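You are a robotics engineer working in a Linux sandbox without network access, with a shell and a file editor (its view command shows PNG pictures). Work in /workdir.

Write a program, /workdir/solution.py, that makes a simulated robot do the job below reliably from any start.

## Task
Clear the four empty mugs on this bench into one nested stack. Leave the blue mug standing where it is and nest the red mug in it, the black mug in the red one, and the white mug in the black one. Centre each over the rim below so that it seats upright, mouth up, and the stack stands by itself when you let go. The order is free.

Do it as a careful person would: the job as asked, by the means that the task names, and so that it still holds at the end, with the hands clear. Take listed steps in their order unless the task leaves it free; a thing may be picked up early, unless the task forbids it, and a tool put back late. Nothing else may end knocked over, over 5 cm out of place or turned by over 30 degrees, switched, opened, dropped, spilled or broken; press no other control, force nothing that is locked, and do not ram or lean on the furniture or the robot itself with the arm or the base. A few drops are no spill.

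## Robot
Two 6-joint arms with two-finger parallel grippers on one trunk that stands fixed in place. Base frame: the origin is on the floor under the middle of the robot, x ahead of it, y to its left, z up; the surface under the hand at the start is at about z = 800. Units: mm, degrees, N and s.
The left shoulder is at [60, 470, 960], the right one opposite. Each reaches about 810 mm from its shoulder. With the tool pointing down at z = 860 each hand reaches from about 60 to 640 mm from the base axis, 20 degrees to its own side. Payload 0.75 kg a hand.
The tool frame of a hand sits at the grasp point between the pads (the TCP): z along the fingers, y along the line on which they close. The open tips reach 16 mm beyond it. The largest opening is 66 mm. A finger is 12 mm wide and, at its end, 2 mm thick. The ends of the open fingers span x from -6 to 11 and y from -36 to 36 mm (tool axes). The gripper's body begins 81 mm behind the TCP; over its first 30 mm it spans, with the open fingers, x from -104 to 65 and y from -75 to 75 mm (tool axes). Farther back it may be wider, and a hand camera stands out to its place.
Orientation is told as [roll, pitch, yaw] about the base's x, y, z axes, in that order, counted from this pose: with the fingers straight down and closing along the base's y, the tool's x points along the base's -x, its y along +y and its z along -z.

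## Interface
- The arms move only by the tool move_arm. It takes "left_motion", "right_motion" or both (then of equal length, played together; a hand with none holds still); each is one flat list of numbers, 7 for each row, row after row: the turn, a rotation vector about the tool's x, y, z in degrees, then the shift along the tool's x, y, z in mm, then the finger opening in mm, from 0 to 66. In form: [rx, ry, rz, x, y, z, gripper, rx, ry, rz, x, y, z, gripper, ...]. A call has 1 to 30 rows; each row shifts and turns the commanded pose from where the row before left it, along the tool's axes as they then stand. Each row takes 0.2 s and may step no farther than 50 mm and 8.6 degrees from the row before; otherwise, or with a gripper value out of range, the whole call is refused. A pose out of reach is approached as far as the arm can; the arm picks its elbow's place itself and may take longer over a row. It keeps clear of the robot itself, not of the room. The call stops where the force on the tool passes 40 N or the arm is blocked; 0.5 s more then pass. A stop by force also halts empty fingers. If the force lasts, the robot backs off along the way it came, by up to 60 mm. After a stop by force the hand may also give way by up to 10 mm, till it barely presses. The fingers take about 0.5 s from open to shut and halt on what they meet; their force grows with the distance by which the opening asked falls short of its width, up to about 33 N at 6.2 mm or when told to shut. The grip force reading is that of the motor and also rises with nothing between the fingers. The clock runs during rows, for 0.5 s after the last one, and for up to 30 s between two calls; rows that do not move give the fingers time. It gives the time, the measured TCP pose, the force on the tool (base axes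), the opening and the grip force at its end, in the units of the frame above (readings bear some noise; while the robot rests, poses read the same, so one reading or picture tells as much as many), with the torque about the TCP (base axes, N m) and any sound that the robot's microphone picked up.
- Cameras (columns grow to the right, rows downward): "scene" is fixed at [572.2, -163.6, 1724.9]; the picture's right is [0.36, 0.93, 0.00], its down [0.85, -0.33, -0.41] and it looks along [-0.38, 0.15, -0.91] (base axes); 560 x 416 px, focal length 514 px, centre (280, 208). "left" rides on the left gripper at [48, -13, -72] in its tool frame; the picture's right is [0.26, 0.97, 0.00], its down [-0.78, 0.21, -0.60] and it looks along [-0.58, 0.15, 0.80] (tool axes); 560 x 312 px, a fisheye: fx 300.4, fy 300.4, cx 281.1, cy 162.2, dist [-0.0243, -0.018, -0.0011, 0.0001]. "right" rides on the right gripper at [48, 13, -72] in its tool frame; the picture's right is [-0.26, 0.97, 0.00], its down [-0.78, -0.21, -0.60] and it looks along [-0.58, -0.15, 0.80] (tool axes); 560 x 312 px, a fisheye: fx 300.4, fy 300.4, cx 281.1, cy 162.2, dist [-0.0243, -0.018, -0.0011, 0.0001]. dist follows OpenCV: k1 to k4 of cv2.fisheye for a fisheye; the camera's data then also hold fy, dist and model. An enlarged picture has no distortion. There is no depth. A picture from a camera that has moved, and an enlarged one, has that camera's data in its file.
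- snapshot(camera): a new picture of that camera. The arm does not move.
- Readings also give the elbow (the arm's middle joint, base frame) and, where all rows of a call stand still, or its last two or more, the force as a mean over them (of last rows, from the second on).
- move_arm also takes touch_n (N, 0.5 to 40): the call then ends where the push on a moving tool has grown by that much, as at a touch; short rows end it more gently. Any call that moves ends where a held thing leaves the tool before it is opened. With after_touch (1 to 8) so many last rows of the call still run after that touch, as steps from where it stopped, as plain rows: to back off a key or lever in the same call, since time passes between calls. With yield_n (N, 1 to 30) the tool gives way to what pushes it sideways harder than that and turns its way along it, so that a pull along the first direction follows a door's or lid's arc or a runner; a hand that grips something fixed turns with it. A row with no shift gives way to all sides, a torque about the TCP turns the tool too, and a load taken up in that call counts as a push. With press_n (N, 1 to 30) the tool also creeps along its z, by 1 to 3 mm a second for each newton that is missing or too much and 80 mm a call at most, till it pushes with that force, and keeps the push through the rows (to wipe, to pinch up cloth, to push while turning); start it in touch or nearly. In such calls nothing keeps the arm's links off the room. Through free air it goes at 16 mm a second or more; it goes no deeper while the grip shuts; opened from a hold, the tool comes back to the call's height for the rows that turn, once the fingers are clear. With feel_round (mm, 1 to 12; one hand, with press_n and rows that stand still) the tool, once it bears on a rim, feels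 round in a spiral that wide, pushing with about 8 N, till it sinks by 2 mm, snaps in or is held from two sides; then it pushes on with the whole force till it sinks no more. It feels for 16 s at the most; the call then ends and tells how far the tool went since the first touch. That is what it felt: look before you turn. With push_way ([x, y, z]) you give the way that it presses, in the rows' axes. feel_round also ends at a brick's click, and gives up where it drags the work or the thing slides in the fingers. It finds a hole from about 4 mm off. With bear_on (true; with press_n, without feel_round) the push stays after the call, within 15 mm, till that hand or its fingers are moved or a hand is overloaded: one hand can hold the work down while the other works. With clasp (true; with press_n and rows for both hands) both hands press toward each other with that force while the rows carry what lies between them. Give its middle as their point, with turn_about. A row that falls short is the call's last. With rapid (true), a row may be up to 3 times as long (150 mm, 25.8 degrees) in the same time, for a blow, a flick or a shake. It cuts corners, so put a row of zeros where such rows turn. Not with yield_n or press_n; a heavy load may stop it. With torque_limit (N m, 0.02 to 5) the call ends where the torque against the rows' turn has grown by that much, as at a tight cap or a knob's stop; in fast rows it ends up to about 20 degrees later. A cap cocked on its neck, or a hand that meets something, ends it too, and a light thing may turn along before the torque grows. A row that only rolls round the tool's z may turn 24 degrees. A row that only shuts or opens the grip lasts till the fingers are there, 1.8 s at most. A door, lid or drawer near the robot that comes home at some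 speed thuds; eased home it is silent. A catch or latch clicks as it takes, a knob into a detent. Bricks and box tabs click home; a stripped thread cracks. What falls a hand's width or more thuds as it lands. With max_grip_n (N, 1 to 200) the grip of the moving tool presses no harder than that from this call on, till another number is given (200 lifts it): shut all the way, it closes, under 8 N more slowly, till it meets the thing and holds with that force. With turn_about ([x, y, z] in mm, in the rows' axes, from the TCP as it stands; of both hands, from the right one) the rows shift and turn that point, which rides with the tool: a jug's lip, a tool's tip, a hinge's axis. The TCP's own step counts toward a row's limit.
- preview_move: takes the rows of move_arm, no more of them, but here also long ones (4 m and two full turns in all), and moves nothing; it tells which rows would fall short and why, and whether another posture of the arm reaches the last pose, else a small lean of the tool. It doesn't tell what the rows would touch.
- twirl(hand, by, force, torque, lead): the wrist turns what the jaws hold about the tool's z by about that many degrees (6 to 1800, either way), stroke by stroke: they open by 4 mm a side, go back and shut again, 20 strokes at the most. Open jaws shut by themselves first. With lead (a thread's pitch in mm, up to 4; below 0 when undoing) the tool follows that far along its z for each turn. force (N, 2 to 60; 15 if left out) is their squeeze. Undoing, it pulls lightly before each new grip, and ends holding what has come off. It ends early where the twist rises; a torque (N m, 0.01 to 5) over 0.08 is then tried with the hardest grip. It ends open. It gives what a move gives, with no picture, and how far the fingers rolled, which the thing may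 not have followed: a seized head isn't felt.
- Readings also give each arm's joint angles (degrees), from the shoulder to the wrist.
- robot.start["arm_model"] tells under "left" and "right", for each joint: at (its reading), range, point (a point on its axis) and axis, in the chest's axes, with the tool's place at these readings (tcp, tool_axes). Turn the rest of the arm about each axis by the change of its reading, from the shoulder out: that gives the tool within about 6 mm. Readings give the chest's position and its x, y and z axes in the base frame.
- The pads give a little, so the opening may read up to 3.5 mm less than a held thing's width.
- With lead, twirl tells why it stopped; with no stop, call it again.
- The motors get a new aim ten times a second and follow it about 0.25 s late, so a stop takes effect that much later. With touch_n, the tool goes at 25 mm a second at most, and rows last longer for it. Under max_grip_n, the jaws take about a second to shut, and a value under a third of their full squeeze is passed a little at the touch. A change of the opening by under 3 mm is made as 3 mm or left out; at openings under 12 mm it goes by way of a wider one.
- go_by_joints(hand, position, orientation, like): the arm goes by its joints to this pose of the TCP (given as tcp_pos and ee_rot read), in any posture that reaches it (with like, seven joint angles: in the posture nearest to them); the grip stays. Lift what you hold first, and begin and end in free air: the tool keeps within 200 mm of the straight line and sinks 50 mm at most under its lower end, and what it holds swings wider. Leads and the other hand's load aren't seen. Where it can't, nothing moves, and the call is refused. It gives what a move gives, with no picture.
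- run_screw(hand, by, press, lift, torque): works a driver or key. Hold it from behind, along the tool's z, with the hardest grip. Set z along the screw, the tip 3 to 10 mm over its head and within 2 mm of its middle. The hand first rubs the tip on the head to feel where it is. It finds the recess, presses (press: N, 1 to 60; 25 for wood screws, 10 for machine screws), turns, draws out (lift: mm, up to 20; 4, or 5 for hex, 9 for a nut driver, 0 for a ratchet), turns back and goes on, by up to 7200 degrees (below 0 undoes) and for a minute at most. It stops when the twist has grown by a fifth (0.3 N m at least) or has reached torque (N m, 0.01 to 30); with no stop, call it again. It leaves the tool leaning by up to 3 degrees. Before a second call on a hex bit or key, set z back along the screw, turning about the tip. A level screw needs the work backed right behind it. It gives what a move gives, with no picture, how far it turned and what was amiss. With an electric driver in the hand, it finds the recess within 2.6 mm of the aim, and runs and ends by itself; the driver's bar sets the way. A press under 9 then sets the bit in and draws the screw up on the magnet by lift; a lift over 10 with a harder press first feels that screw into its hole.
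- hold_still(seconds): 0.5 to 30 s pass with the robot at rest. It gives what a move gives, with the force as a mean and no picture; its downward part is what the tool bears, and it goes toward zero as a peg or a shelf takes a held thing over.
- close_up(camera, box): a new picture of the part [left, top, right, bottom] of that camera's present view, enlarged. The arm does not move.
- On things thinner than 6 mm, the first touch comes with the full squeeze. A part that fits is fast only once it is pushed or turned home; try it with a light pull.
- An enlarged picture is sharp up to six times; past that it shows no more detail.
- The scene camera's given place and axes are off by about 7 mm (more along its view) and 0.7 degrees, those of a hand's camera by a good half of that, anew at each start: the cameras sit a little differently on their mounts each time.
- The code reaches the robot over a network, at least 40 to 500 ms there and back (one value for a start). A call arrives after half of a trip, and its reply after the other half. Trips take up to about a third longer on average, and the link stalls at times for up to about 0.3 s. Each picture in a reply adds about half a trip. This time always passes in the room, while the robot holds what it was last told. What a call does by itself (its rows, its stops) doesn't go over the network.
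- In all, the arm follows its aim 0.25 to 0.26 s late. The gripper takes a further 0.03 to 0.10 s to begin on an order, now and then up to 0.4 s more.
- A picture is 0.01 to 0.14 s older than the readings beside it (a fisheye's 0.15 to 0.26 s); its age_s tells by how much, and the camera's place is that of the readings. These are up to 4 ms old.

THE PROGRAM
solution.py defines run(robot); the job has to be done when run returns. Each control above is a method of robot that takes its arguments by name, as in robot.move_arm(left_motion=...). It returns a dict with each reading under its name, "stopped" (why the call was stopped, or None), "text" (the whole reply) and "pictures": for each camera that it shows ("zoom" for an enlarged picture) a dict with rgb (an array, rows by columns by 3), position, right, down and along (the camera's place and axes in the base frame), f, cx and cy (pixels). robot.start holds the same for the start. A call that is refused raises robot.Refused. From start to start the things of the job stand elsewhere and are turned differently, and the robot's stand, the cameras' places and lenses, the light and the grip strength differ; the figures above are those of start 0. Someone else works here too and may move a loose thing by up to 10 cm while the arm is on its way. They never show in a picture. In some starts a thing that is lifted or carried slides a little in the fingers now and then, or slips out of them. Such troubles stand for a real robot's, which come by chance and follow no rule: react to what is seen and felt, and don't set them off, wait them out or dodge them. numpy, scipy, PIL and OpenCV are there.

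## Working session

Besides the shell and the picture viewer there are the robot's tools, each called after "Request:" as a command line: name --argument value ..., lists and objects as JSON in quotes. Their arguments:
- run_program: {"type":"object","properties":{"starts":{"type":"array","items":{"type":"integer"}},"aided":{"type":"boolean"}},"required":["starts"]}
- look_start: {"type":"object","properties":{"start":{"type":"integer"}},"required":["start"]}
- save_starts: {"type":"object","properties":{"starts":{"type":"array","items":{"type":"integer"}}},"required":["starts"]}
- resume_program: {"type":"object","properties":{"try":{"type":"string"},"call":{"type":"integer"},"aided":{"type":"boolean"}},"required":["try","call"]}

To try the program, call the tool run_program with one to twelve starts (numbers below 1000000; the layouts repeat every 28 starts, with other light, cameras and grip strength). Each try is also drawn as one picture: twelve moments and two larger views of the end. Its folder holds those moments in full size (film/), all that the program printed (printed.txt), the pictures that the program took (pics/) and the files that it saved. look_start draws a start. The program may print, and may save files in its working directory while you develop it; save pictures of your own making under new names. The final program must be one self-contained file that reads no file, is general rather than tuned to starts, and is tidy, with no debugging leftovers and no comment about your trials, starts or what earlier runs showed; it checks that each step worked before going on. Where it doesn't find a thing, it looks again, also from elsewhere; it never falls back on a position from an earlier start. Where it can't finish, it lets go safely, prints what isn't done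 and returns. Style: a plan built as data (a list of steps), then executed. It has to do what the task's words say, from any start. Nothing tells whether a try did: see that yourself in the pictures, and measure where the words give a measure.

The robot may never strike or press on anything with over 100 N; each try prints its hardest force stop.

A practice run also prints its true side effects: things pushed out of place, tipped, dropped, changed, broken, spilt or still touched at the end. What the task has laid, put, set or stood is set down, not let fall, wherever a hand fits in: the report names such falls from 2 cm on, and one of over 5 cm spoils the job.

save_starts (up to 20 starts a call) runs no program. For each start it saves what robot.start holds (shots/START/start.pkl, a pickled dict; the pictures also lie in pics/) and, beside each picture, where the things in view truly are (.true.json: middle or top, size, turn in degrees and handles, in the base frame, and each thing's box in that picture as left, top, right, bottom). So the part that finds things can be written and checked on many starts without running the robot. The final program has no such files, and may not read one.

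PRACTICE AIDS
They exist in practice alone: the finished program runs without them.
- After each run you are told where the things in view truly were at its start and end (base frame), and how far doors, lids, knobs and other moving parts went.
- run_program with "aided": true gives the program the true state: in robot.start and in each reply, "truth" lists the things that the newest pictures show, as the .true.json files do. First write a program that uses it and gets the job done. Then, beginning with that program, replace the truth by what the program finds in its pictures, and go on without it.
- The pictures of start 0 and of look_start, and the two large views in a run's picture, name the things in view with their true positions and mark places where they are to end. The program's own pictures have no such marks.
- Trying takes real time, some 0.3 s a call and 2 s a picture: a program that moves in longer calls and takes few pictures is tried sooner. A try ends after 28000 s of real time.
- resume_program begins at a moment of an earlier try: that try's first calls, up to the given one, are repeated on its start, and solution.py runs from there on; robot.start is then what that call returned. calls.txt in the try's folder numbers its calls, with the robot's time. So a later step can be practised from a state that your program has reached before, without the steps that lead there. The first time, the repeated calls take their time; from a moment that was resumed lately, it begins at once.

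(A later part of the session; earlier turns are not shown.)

```bash
cd /workdir; wc -l parts/*; cat parts/00_head.py parts/10_vision.py
```

```text
  104 parts/00_head.py
  243 parts/10_vision.py
   96 parts/15_mugs.py
   72 parts/17_fallen.py
  281 parts/20_arm.py
  376 parts/30_plan.py
  174 parts/35_bench.py
  412 parts/40_job.py
 1758 total
"""Nest the red, the black and the white mug on the blue one.

One hand pinches a mug's rim and carries it over the stack.  The camera of the other hand
measures both rims and steers the mug until it is centred, upright and seated.
Lengths are in mm, angles in degrees, places in the base frame.
"""
import itertools
import math
from dataclasses import dataclass, replace

import cv2
import numpy as np
from scipy.ndimage import gaussian_filter1d, map_coordinates, maximum_filter
from scipy.spatial.transform import Rotation

ORDER = ("blue", "red", "black", "white")       # the finished stack, from the bench up

BENCH = 800.0
MUG_HEIGHT = 95.0
MUG_RADIUS = 40.0
LIP = 2.25                                      # half the wall: radius of the rounded lip
WALL_RADIUS = MUG_RADIUS - LIP
FOOT_RADIUS = 34.5
GLAZE_RADIUS = 38.3                             # where the cream lining meets the colour
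OVALITY, LONG_WAY = 0.0062, -55.0               # the mouth is a little longer this way from the handle
# The outer wall and the handle's middle line: distance from the mug's axis, depth below the rim.
FLANK = np.linspace([39.6, 9.0], [38.3, 78.0], 24)
HANDLE_ARCH = np.array([[47, 13], [50, 12.5], [53, 13], [56, 14], [59, 15.5], [62, 18],
                        [65, 21], [68, 25], [70, 30]], float)
HANDLE_LOOP = np.array([[40, 15], *HANDLE_ARCH, [73, 40], [72, 51], [66, 63], [56, 71], [40, 75]])
# How a mug can come to rest: its tilt, the height of its middle, its handle's turn from underneath.
RESTS = ((0.0, 47.5, 0.0), (43.0, 60.0, 0.0), (90.0, 39.0, 65.0), (90.0, 39.0, -65.0))
FALLEN = 20.0                                   # a mug tilted by more than this is not standing
SEAT_DEPTH = 4.5                                # of a nested foot below the rim that holds it
PITCH = MUG_HEIGHT - SEAT_DEPTH
LEVELS = BENCH + MUG_HEIGHT + PITCH * np.arange(len(ORDER))     # of the rims in the stack

UP = np.array([0.0, 0.0, 1.0])


class Setback(Exception):
    """A step did not work out; the job goes on from a fresh look at the bench."""


# ---------------------------------------------------------------- geometry

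def unit(v):
    return v / np.linalg.norm(v, axis=-1, keepdims=True)


def level(azimuth):
    """Horizontal unit vector(s) at an azimuth."""
    a = np.radians(azimuth)
    return np.stack([np.cos(a), np.sin(a), np.zeros_like(a)], axis=-1)


def azimuth_of(v):
    return math.degrees(math.atan2(v[1], v[0]))


def wrap(angle):
    return (angle + 180.0) % 360.0 - 180.0


def spin(axis, angle):
    """Rotation matrix (or matrices) about the x, y or z axis, numbered 0, 1, 2."""
    a = np.radians(angle)
    i, j = (axis + 1) % 3, (axis + 2) % 3
    m = np.zeros(np.shape(a) + (3, 3))
    m[..., axis, axis] = 1.0
    m[..., i, i] = m[..., j, j] = np.cos(a)
    m[..., j, i] = np.sin(a)
    m[..., i, j] = -np.sin(a)
    return m


def angle_between(a, b):
    return math.degrees(math.atan2(np.linalg.norm(np.cross(a, b)), a @ b))


def turn_onto(a, b):
    """The smallest rotation (or rotations) that takes direction a to direction b."""
    normal = np.cross(a, b)
    sine = np.linalg.norm(normal, axis=-1, keepdims=True)
    turn = normal / (sine + 1e-12) * np.arctan2(sine, np.sum(a * b, axis=-1, keepdims=True))
    return Rotation.from_rotvec(turn.reshape(-1, 3)).as_matrix().reshape(*turn.shape, 3)


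def spaced(things, apart, key=lambda place: place):
    """The things in their order, without those that lie too near an earlier one."""
    chosen = []
    for thing in things:
        if all(np.linalg.norm(key(thing) - key(other)) > apart for other in chosen):
            chosen.append(thing)
    return chosen


def spokes(axis, count):
    """Unit vectors evenly spread round an axis."""
    first = unit(np.cross(axis, np.eye(3)[np.argmin(np.abs(axis))]))
    a = np.linspace(0.0, 2 * math.pi, count, endpoint=False)[:, None]
    return np.cos(a) * first + np.sin(a) * np.cross(axis, first)


# ---------------------------------------------------------------- seeing

class View:
    """A picture together with the camera that took it, which lies `off` its given place."""

    def __init__(self, picture, off=0.0):
        self.data, self.off = picture, off
        self.rgb = np.asarray(picture["rgb"], np.float32)
        self.pale = self.rgb.min(axis=2)        # high on cream and white, low on every colour
        self.eye = np.array(picture["position"], float) + off
        axes = [picture[name] for name in ("right", "down", "along")]
        self.axes = Rotation.from_matrix(axes).as_matrix()

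    def project(self, points):
        d = self.data
        local = (np.asarray(points) - self.eye) @ self.axes.T
        if d.get("dist") is None:
            flat = local[..., :2] / np.maximum(local[..., 2:], 1e-6)
        else:
            out = np.maximum(np.linalg.norm(local[..., :2], axis=-1, keepdims=True), 1e-9)
            t = np.arctan2(out, local[..., 2:])
            t = t * (1 + sum(k * t ** (2 * i + 2) for i, k in enumerate(d["dist"])))
            flat = local[..., :2] * t / out
        return flat * [d["f"], d.get("fy", d["f"])] + [d["cx"] - 0.5, d["cy"] - 0.5]

    def scale(self, point):
        """Pixels per mm at a point."""
        return self.data["f"] / np.linalg.norm(point - self.eye)

    def shows(self, pixels):
        height, width = self.pale.shape
        return np.all((pixels > 1) & (pixels < [width - 2, height - 2]), axis=-1)

    @staticmethod
    def sample(image, pixels):
        if image.ndim == 3:
            return np.stack([View.sample(image[..., c], pixels) for c in range(image.shape[2])],
                            axis=-1)
        return map_coordinates(image, [pixels[..., 1], pixels[..., 0]], order=1, mode="nearest")


@dataclass
class Rim:
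    """The mouth of a mug: its middle, its axis, and the share of its outline that was seen."""
    centre: np.ndarray
    axis: np.ndarray
    seen: float = 0.0

    @property
    def foot(self):
        return self.centre - MUG_HEIGHT * self.axis


@dataclass
class Mug:
    """A mug's rim, and the azimuth that its handle has when the mug is stood upright."""
    rim: Rim
    handle: float

    @classmethod
    def resting(cls, place, azimuth, rest):
        """A mug with its middle over a place, tipped toward an azimuth in one of the RESTS."""
        tilt, height, roll = rest
        axis = spin(2, azimuth) @ spin(1, tilt) @ UP
        middle = np.array([*place[:2], BENCH + height])
        return cls(Rim(middle + MUG_HEIGHT / 2 * axis, axis), azimuth + roll)

    @property
    def middle(self):
        return (self.rim.centre + self.rim.foot) / 2

    @property
    def tilt(self):
        return angle_between(self.rim.axis, UP)

    @property
    def storey(self):
        """0 on the bench, 1 in a mug on the bench, and so on."""
        return int(np.argmin(np.abs(LEVELS - self.rim.centre[2])))

    def on_handle(self, points):
        """Points in the handle's plane, given as distance from the axis and depth."""
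        out = turn_onto(UP, self.rim.axis) @ level(self.handle)
        return self.rim.centre + np.asarray(points) @ [out, -self.rim.axis]

    def handle_balls(self):
        return np.array([[*point, 20.0] for point in self.on_handle([(57, 28), (57, 55)])])

    def balls(self):
        """Balls (x, y, z, radius) that cover it; the first two lie on its axis, the upper first."""
        ends = [[*(self.rim.centre + 28 * spoke - depth * self.rim.axis), 12.0]
                for depth in (8, 83) for spoke in spokes(self.rim.axis, 6)]
        body = [[*point, MUG_RADIUS] for point in self.on_handle([(0, 30), (0, 55)])]
        return np.vstack([body, ends, self.handle_balls()])

    def distance(self, other):
        """How far its two ends lie from those of another mug, taken together."""
        return (np.linalg.norm(self.rim.centre - other.rim.centre)
                + np.linalg.norm(self.rim.foot - other.rim.foot))

    def pushed(self, pivot, angle, slide=0.0):
        turn = spin(2, angle)
        return Mug(Rim(pivot + turn @ (self.rim.centre - pivot) + slide, turn @ self.rim.axis),
                   self.handle + angle)


def sharp_edges(view, centre, axis, radial, white, handle=None):
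    """Points on a mug's edges, the way in which the picture pales at each, and which are sharp.

    A coloured mug shows the border of its lining.  A white one has no such border, so the
    outlines of the rounded lip serve, the outer one behind and the inner one in front, and
    after these points come those on the outline of its body.
    """
    if handle is not None:
        long, short = level(handle + LONG_WAY + np.array([0, 90])) @ turn_onto(UP, axis).T
        radial = radial + OVALITY * radial @ (np.outer(long, long) - np.outer(short, short))
    ring = centre + (WALL_RADIUS * radial - LIP * axis if white else GLAZE_RADIUS * radial)
    sight = unit(view.eye - ring)
    rise, facing = sight @ axis, np.sum(sight * radial, axis=1)
    outward = unit(rise[:, None] * radial - facing[:, None] * axis)
    if not white:
        return ring, -outward, np.full(len(ring), True)
    across = np.cross(axis, view.eye - centre)
    cosine = min(MUG_RADIUS / np.linalg.norm(across), 1.0)
    flanks = np.array([cosine * unit(np.cross(across, axis))
                       + sign * math.sqrt(1 - cosine ** 2) * unit(across) for sign in (1, -1)])
    body = centre + FLANK[:, :1] * flanks[:, None] - FLANK[:, 1:] * axis
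    return (np.vstack([ring + LIP * outward, ring - LIP * outward, *body]),
            np.vstack([-outward, outward, -flanks.repeat(len(FLANK), axis=0)]),
            np.hstack([facing < 0.4 * rise, facing > -0.3 * rise, np.full(2 * len(FLANK), True)]))


def in_picture(view, points, paling):
    """Pixels of points on edges, and the ways in which the picture pales there."""
    pixels = view.project(points)
    return pixels, unit(view.project(points + 0.1 * paling) - pixels)


def fit_rim(view, guess, white, handle=None, reach=3.0, tilt_doubt=10.0, muted=None):
    """Pull a rim onto the edges in the picture that lie within `reach` of its outline.

    Those on the `muted` side count only at the end, so that a finger there can't lead it astray.
    """
    scale = view.scale(guess.centre)
    blur = max(0.8, 0.2 * scale)
    doubt = np.array([40.0] * 3 + [math.radians(tilt_doubt)] * 2)
    swing = spokes(guess.axis, 4)[:2]
    start_radial = spokes(guess.axis, 144)
    state = np.zeros(5)

    def placed(s):
        turn = Rotation.from_rotvec(s[3:] @ swing)
        return guess.centre + s[:3], turn.apply(guess.axis), turn.apply(start_radial)

    def outline(s):
        return view.project(sharp_edges(view, *placed(s), white, handle)[0])

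    for width in np.maximum(np.geomspace(reach, 0.45, 6) * scale, 1.0):
        points, paling, sharp = sharp_edges(view, *placed(state), white, handle)
        pixels, normals = in_picture(view, points, paling)
        steps = np.arange(-2 * width - 3, 2 * width + 3.01, 0.5)
        across = pixels[:, None] + steps[None, :, None] * normals[:, None]
        sideways = 0.4 * scale * normals[:, None, ::-1] * [1, -1]
        profile = sum(view.sample(view.pale, across + k * sideways) for k in (-1, 0, 1)) / 3
        slope = 2 * gaussian_filter1d(profile, 2 * blur, axis=1, order=1)
        flanks = slope[2 * len(start_radial):]
        np.abs(flanks, out=flanks)              # a shaded body may be darker than the bench
        before, here, after = slope[:, :-2], slope[:, 1:-1], slope[:, 2:]
        peaks = np.where((here >= before) & (here > after), np.maximum(here, 0), 0)
        best = np.argmax(peaks * np.exp(-0.5 * (steps[1:-1] / width) ** 2), axis=1)
        at = np.arange(len(best)), best
        bend = np.minimum(before[at] - 2 * here[at] + after[at], -1e-6)
        offset = steps[1:-1][best] + 0.25 * (before[at] - after[at]) / bend
        strength = np.clip((peaks[at] * blur - 2.0) / 6.0, 0, 4) * (sharp & view.shows(pixels))
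        if muted is not None and width > 0.7 * scale:
            strength *= (points - guess.centre) @ muted < 25

        deltas = np.diag([0.1] * 3 + [0.002] * 2)
        jacobian = np.stack([np.sum((outline(state + d) - pixels) * normals, axis=1) / d.sum()
                             for d in deltas], axis=1)
        jacobian[np.abs(jacobian * deltas.diagonal()).max(axis=1) > 0.3 * scale] = 0
        change = np.zeros(5)
        for limit in np.geomspace(2.0, 0.8, 6) * width:
            miss = offset - jacobian @ change
            weight = strength * np.maximum(1 - (miss / limit) ** 2, 0) ** 2
            weighted = jacobian.T * weight / (0.3 * scale) ** 2
            change = np.linalg.solve(weighted @ jacobian + np.diag(doubt ** -2),
                                     weighted @ offset - state / doubt ** 2)
        state = state + change
        centre, axis, _ = placed(state)
        sight = unit(view.eye - centre)
        mirrored = 2 * (axis @ sight) * sight - axis    # a ring tilted this way looks much the same
        if mirrored @ guess.axis > axis @ guess.axis:
            state[3:] = swing @ Rotation.from_matrix(turn_onto(guess.axis, mirrored)).as_rotvec()
    on_line = (np.abs(offset - jacobian @ change) < max(0.3 * scale, 0.6)) & (strength > 0.3)
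    rings = on_line[:len(start_radial) * (1 + white)].reshape(-1, len(start_radial))
    edge_on = axis @ sight < 0.15               # such a ring fits any straight edge
    return Rim(*placed(state)[:2], 0.0 if edge_on else float(rings.any(axis=0).mean()))


def rim_guesses(view, guess, white, spread, tilt):
    """The likeliest places of a rim within `spread` and `tilt` of a guess."""
    cell = 1.5
    shrink = 1 / max(cell * view.scale(guess.centre), 1.0)
    small = cv2.resize(np.sqrt(view.pale), None, fx=shrink, fy=shrink,
                       interpolation=cv2.INTER_AREA)
    small = cv2.GaussianBlur(small, (0, 0), 0.8)
    slope = np.stack(np.gradient(small)[::-1], axis=-1)
    slope /= np.linalg.norm(slope, axis=-1, keepdims=True) + 0.5
    sight = guess.centre - view.eye
    sides = spokes(unit(sight), 4)[:2]
    to_pixels = (view.project(guess.centre + sides) - view.project(guess.centre)) * shrink
    span = int(spread * np.abs(to_pixels).max()) + 1
    pad = span + 1
    slope = np.pad(slope, ((2 * pad, 2 * pad), (2 * pad, 2 * pad), (0, 0)))
    swing = spokes(guess.axis, 4)[:2]
    tilts = np.radians(np.linspace(-tilt, tilt, 2 * math.ceil(tilt / 5) + 1))
    stretch = min(spread / np.linalg.norm(sight), 0.2)
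    depths = np.linspace(-stretch, stretch, 2 * math.ceil(stretch / 0.05) + 1)

    shapes, scores = [], []
    for depth, a, b in itertools.product(depths, tilts, tilts):
        centre = guess.centre + depth * sight
        axis = unit(guess.axis + a * swing[0] + b * swing[1])
        points, paling, sharp = sharp_edges(view, centre, axis, spokes(axis, 40), white)
        pixels, normals = in_picture(view, points[sharp], paling[sharp])
        cells = np.round((pixels + 0.5) * shrink - 0.5).astype(int)
        cells = np.clip(cells, -pad, np.array(small.shape[::-1]) + pad - 1) + 2 * pad
        rises = np.array([slope[y - span:y + span + 1, x - span:x + span + 1] @ n
                          for (x, y), n in zip(cells, normals)])
        shapes.append((centre, axis))
        scores.append([rises.sum(axis=0), np.square(rises).sum(axis=0)])
    guesses = []
    for score in np.swapaxes(scores, 0, 1):     # the second also finds a mouth that is in shade
        best = score.max(axis=0)
        rows, columns = np.nonzero(best == maximum_filter(best, 5))
        for k in np.argsort(-best[rows, columns])[:3]:
            centre, axis = shapes[np.argmax(score[:, rows[k], columns[k]])]
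            shift = np.linalg.solve(to_pixels.T, [columns[k] - span, rows[k] - span]) @ sides
            guesses.append(Rim(centre + shift, axis))
    return guesses
```

```bash
cd /workdir; cat parts/15_mugs.py parts/17_fallen.py
```

```text
def colour_of(view, rim):
    """The colour of the glaze round a rim, judged against the pale lining beside it."""
    rim = fit_rim(view, rim, white=False, tilt_doubt=1.0)
    radial = spokes(rim.axis, 72)
    facing = radial @ unit(view.eye - rim.centre)

    def ring(offset, where):
        pixels = view.project(rim.centre + (GLAZE_RADIUS + offset) * radial[where])
        return np.median(view.sample(view.rgb, pixels), axis=0) + 1.0

    flanks = np.abs(facing) < 0.3
    lining = ring(-1.4, flanks)
    red, green, blue = ring(1.0, facing > -0.1) / lining
    if red > 1.7 * green:
        return "red"
    if blue > 1.4 * red:
        return "blue"
    if facing.max() > 0.6:
        wall = rim.centre + GLAZE_RADIUS * radial[facing > 0.6 * facing.max()] - 30 * rim.axis
        shade = np.median(view.sample(view.pale, view.project(wall))) / lining.min()
        return "white" if shade > 0.1 else "black"
    hollow = ring(-6.5, flanks).min()
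    broad_lip = ring(-3.3, flanks).min() - hollow > 0.4 * (lining.min() - hollow)
    return "white" if broad_lip else "black"


def find_rim(view, guess, colour, handle, spread, tilt):
    """The best seen rim near a guess, or None."""
    if view is None:
        return None
    white = colour == "white"

    def best_of(rims):
        return max(rims, key=lambda rim: rim.seen * (
            np.linalg.norm(rim.centre - guess.centre) < 1.5 * spread + 10
            and angle_between(rim.axis, guess.axis) < tilt + 20))

    rim = best_of(fit_rim(view, start, white, handle)
                  for start in (guess, *rim_guesses(view, guess, white, spread, tilt)))
    least = 0.42 if angle_between(guess.axis, UP) > FALLEN else 0.5    # a fallen lip is in shade
    nothing = Rim(guess.centre, guess.axis, least)
    rim = best_of([nothing, rim, *(fit_rim(view, rim, white, handle, muted=side)
                                   for side in spokes(rim.axis, 6))])
    return None if rim is nothing else rim


def handle_azimuth(view, rim):
    """The direction in which both edges of the handle's arch show, seen from above."""
    turns = np.arange(0.0, 360.0, 2.0)
    tipped = turn_onto(UP, rim.axis)
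    out, aside = (level(turns + by)[:, None] @ tipped.T for by in (0, 90))
    arch = rim.centre + HANDLE_ARCH[:, :1] * out - HANDLE_ARCH[:, 1:] * rim.axis
    along = unit(np.gradient(arch, axis=1))
    across = unit(np.cross(along, view.eye - arch))
    sideways = np.sum(across * aside, axis=-1, keepdims=True)
    half_width = np.sqrt(4.5 ** 2 + (7.0 ** 2 - 4.5 ** 2) * sideways ** 2)
    shade = np.log(cv2.GaussianBlur(view.rgb, (0, 0), 0.8) + 15)

    def edge(sign):
        offsets = np.arange(-2.4, 2.5, 0.6)[:, None, None, None]
        strip = view.sample(shade, view.project(arch + sign * (half_width + offsets) * across))
        step = np.linalg.norm(strip[2:] - strip[:-2], axis=-1).max(axis=0)
        return (step / (step + 0.25)).mean(axis=1)

    return float(turns[np.argmax(gaussian_filter1d(edge(1) * edge(-1), 1.0, mode="wrap"))])


def bench_grid(height, cell):
    """Points in rows and columns over the part of the bench where a mug may be."""
    xs, ys = np.meshgrid(np.arange(170, 700, cell), np.arange(-560, 560, cell), indexing="ij")
    return np.dstack([xs, ys, np.full_like(xs, height)])


def level_rims(view, heights):
    """Level pale rings at about these heights over the bench, the best seen first."""
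    cell = 2.0
    around = np.stack(np.meshgrid(*[np.arange(-23, 24) * cell] * 2, indexing="ij"), axis=-1)
    radius = np.linalg.norm(around, axis=-1, keepdims=True) + 1e-6
    kernel = -around / radius * np.exp(-0.5 * ((radius - GLAZE_RADIUS - 1) / 1.2) ** 2)
    kernel /= np.linalg.norm(kernel, axis=-1).sum()
    found = []
    for height in heights:
        grid = bench_grid(height, cell)
        pixels = view.project(grid)
        plan = cv2.GaussianBlur(np.sqrt(view.sample(view.pale, pixels)), (0, 0), 0.6)
        slope = np.stack(np.gradient(plan), axis=-1) * view.shows(pixels)[..., None]
        slope /= np.linalg.norm(slope, axis=-1, keepdims=True) + 0.4
        score = sum(cv2.filter2D(slope[..., k], -1, kernel[..., k]) for k in (0, 1))
        for i, j in zip(*np.nonzero((score == maximum_filter(score, 15)) & (score > 0.17))):
            found.append((score[i, j], grid[i, j]))
    fits = [fit_rim(view, Rim(place, UP), white=False, tilt_doubt=3.0)
            for _, place in sorted(found, key=lambda f: -f[0])[:8 * len(heights)]]
    fits = sorted((rim for rim in fits if rim.seen > 0.5), key=lambda rim: -rim.seen)
    return spaced(fits, 60.0, key=lambda rim: rim.centre * [1.7, 1.7, 1.0])


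def edge_field(image, faint):
    """Edges as vectors of twice their angle, so that either side may be the paler one."""
    down, right = np.gradient(np.atleast_3d(cv2.GaussianBlur(image, (0, 0), 0.8)), axis=(0, 1))
    field = np.dstack([(right ** 2 - down ** 2).sum(axis=2), (2 * right * down).sum(axis=2)])
    return field / (np.linalg.norm(field, axis=2, keepdims=True) + faint)


def drawing(view, mug, shrink):
    """The edge field of a mug's outline and near end in a shrunken picture, and its corner."""
    rim, radial = mug.rim, spokes(mug.rim.axis, 24)
    mouth, sole = rim.centre + GLAZE_RADIUS * radial, rim.foot + FOOT_RADIUS * radial
    body = np.vstack([rim.centre - LIP * rim.axis + MUG_RADIUS * radial, mouth, sole,
                      rim.foot + 5 * rim.axis + FLANK[-1, 0] * radial])
    end = mouth if rim.axis @ (view.eye - mug.middle) > 0 else sole
    parts = [(view.project(part) + 0.5) * shrink for part in (body, end, mug.on_handle(HANDLE_LOOP))]
    corner = np.vstack(parts).min(axis=0).astype(int) - 6
    size = np.vstack(parts).max(axis=0).astype(int) + 7 - corner
    body, end, handle = (np.int32(4 * (part - corner)) for part in parts)
    mask = np.zeros(4 * size[::-1], np.float32)
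    cv2.fillConvexPoly(mask, cv2.convexHull(body), 1.0)
    cv2.polylines(mask, [handle], False, 1.0, round(36 * shrink * view.scale(mug.middle)))
    cv2.fillConvexPoly(mask, cv2.convexHull(end), 2.0)
    field = edge_field(cv2.resize(mask, size, interpolation=cv2.INTER_AREA), 0.1)
    return field / np.linalg.norm(field, axis=2).sum(), corner


def match_rest(view, place, spread, azimuths):
    """The resting mug near a place that fits the picture best; `seen` tells how well."""
    place = np.array([*place[:2], BENCH + MUG_RADIUS])
    shrink = min(0.6 / view.scale(place), 1.0)
    field = edge_field(cv2.resize(np.sqrt(view.rgb), None, fx=shrink, fy=shrink,
                                  interpolation=cv2.INTER_AREA), 0.04)
    to_pixels = (view.project(place + np.eye(3)[:2]) - view.project(place)) * shrink
    span, pad = int(spread * np.abs(to_pixels).max()) + 1, 200
    field = np.pad(field, ((pad, pad), (pad, pad), (0, 0)))
    best = None
    for azimuth, rest in itertools.product(azimuths, RESTS):
        outline, corner = drawing(view, Mug.resting(place, azimuth, rest), shrink)
        (left, top), (height, width) = corner + pad - span, outline.shape[:2]
        window = field[top:top + height + 2 * span, left:left + width + 2 * span]
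        _, fit, _, at = cv2.minMaxLoc(cv2.matchTemplate(window, outline, cv2.TM_CCORR))
        if best is None or fit > best.rim.seen:
            best = Mug.resting(place[:2] + np.linalg.solve(to_pixels.T, np.subtract(at, span)),
                              azimuth, rest)
            best.rim.seen = fit
    return best


def changed_places(view, earlier):
    """Places that cover the patches of the bench where a mug may have come or gone."""
    now, then = (np.sqrt(cv2.GaussianBlur(v.rgb, (0, 0), 1.0)) for v in (view, earlier))
    grid = bench_grid(BENCH + MUG_RADIUS, 5.0)
    pixels = view.project(grid)
    changed = view.sample(np.abs(now - then).max(axis=2), pixels) > 1.0
    share = cv2.GaussianBlur(np.float32(changed), (0, 0), 5.0) * view.shows(pixels)
    return spaced(grid[share > 0.3][np.argsort(-share[share > 0.3])], 55.0)[:12]


def body_colour(view, mug):
    """The colour of a fallen mug, judged against the bench round it."""
    near_side = unit(np.cross(mug.rim.axis, np.cross(view.eye - mug.middle, mug.rim.axis)))
    body = mug.middle + MUG_RADIUS * near_side + 15 * spokes(near_side, 24)
    glaze, bench = (np.median(view.sample(view.rgb, view.project(points)), axis=0) + 1.0
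                    for points in (body, mug.middle + 80 * spokes(UP, 48)))
    red, green, blue = glaze / bench
    if red > 1.7 * green:
        return "red"
    if blue > 1.6 * red:
        return "blue"
    return "white" if green > 1.1 else "black"
```

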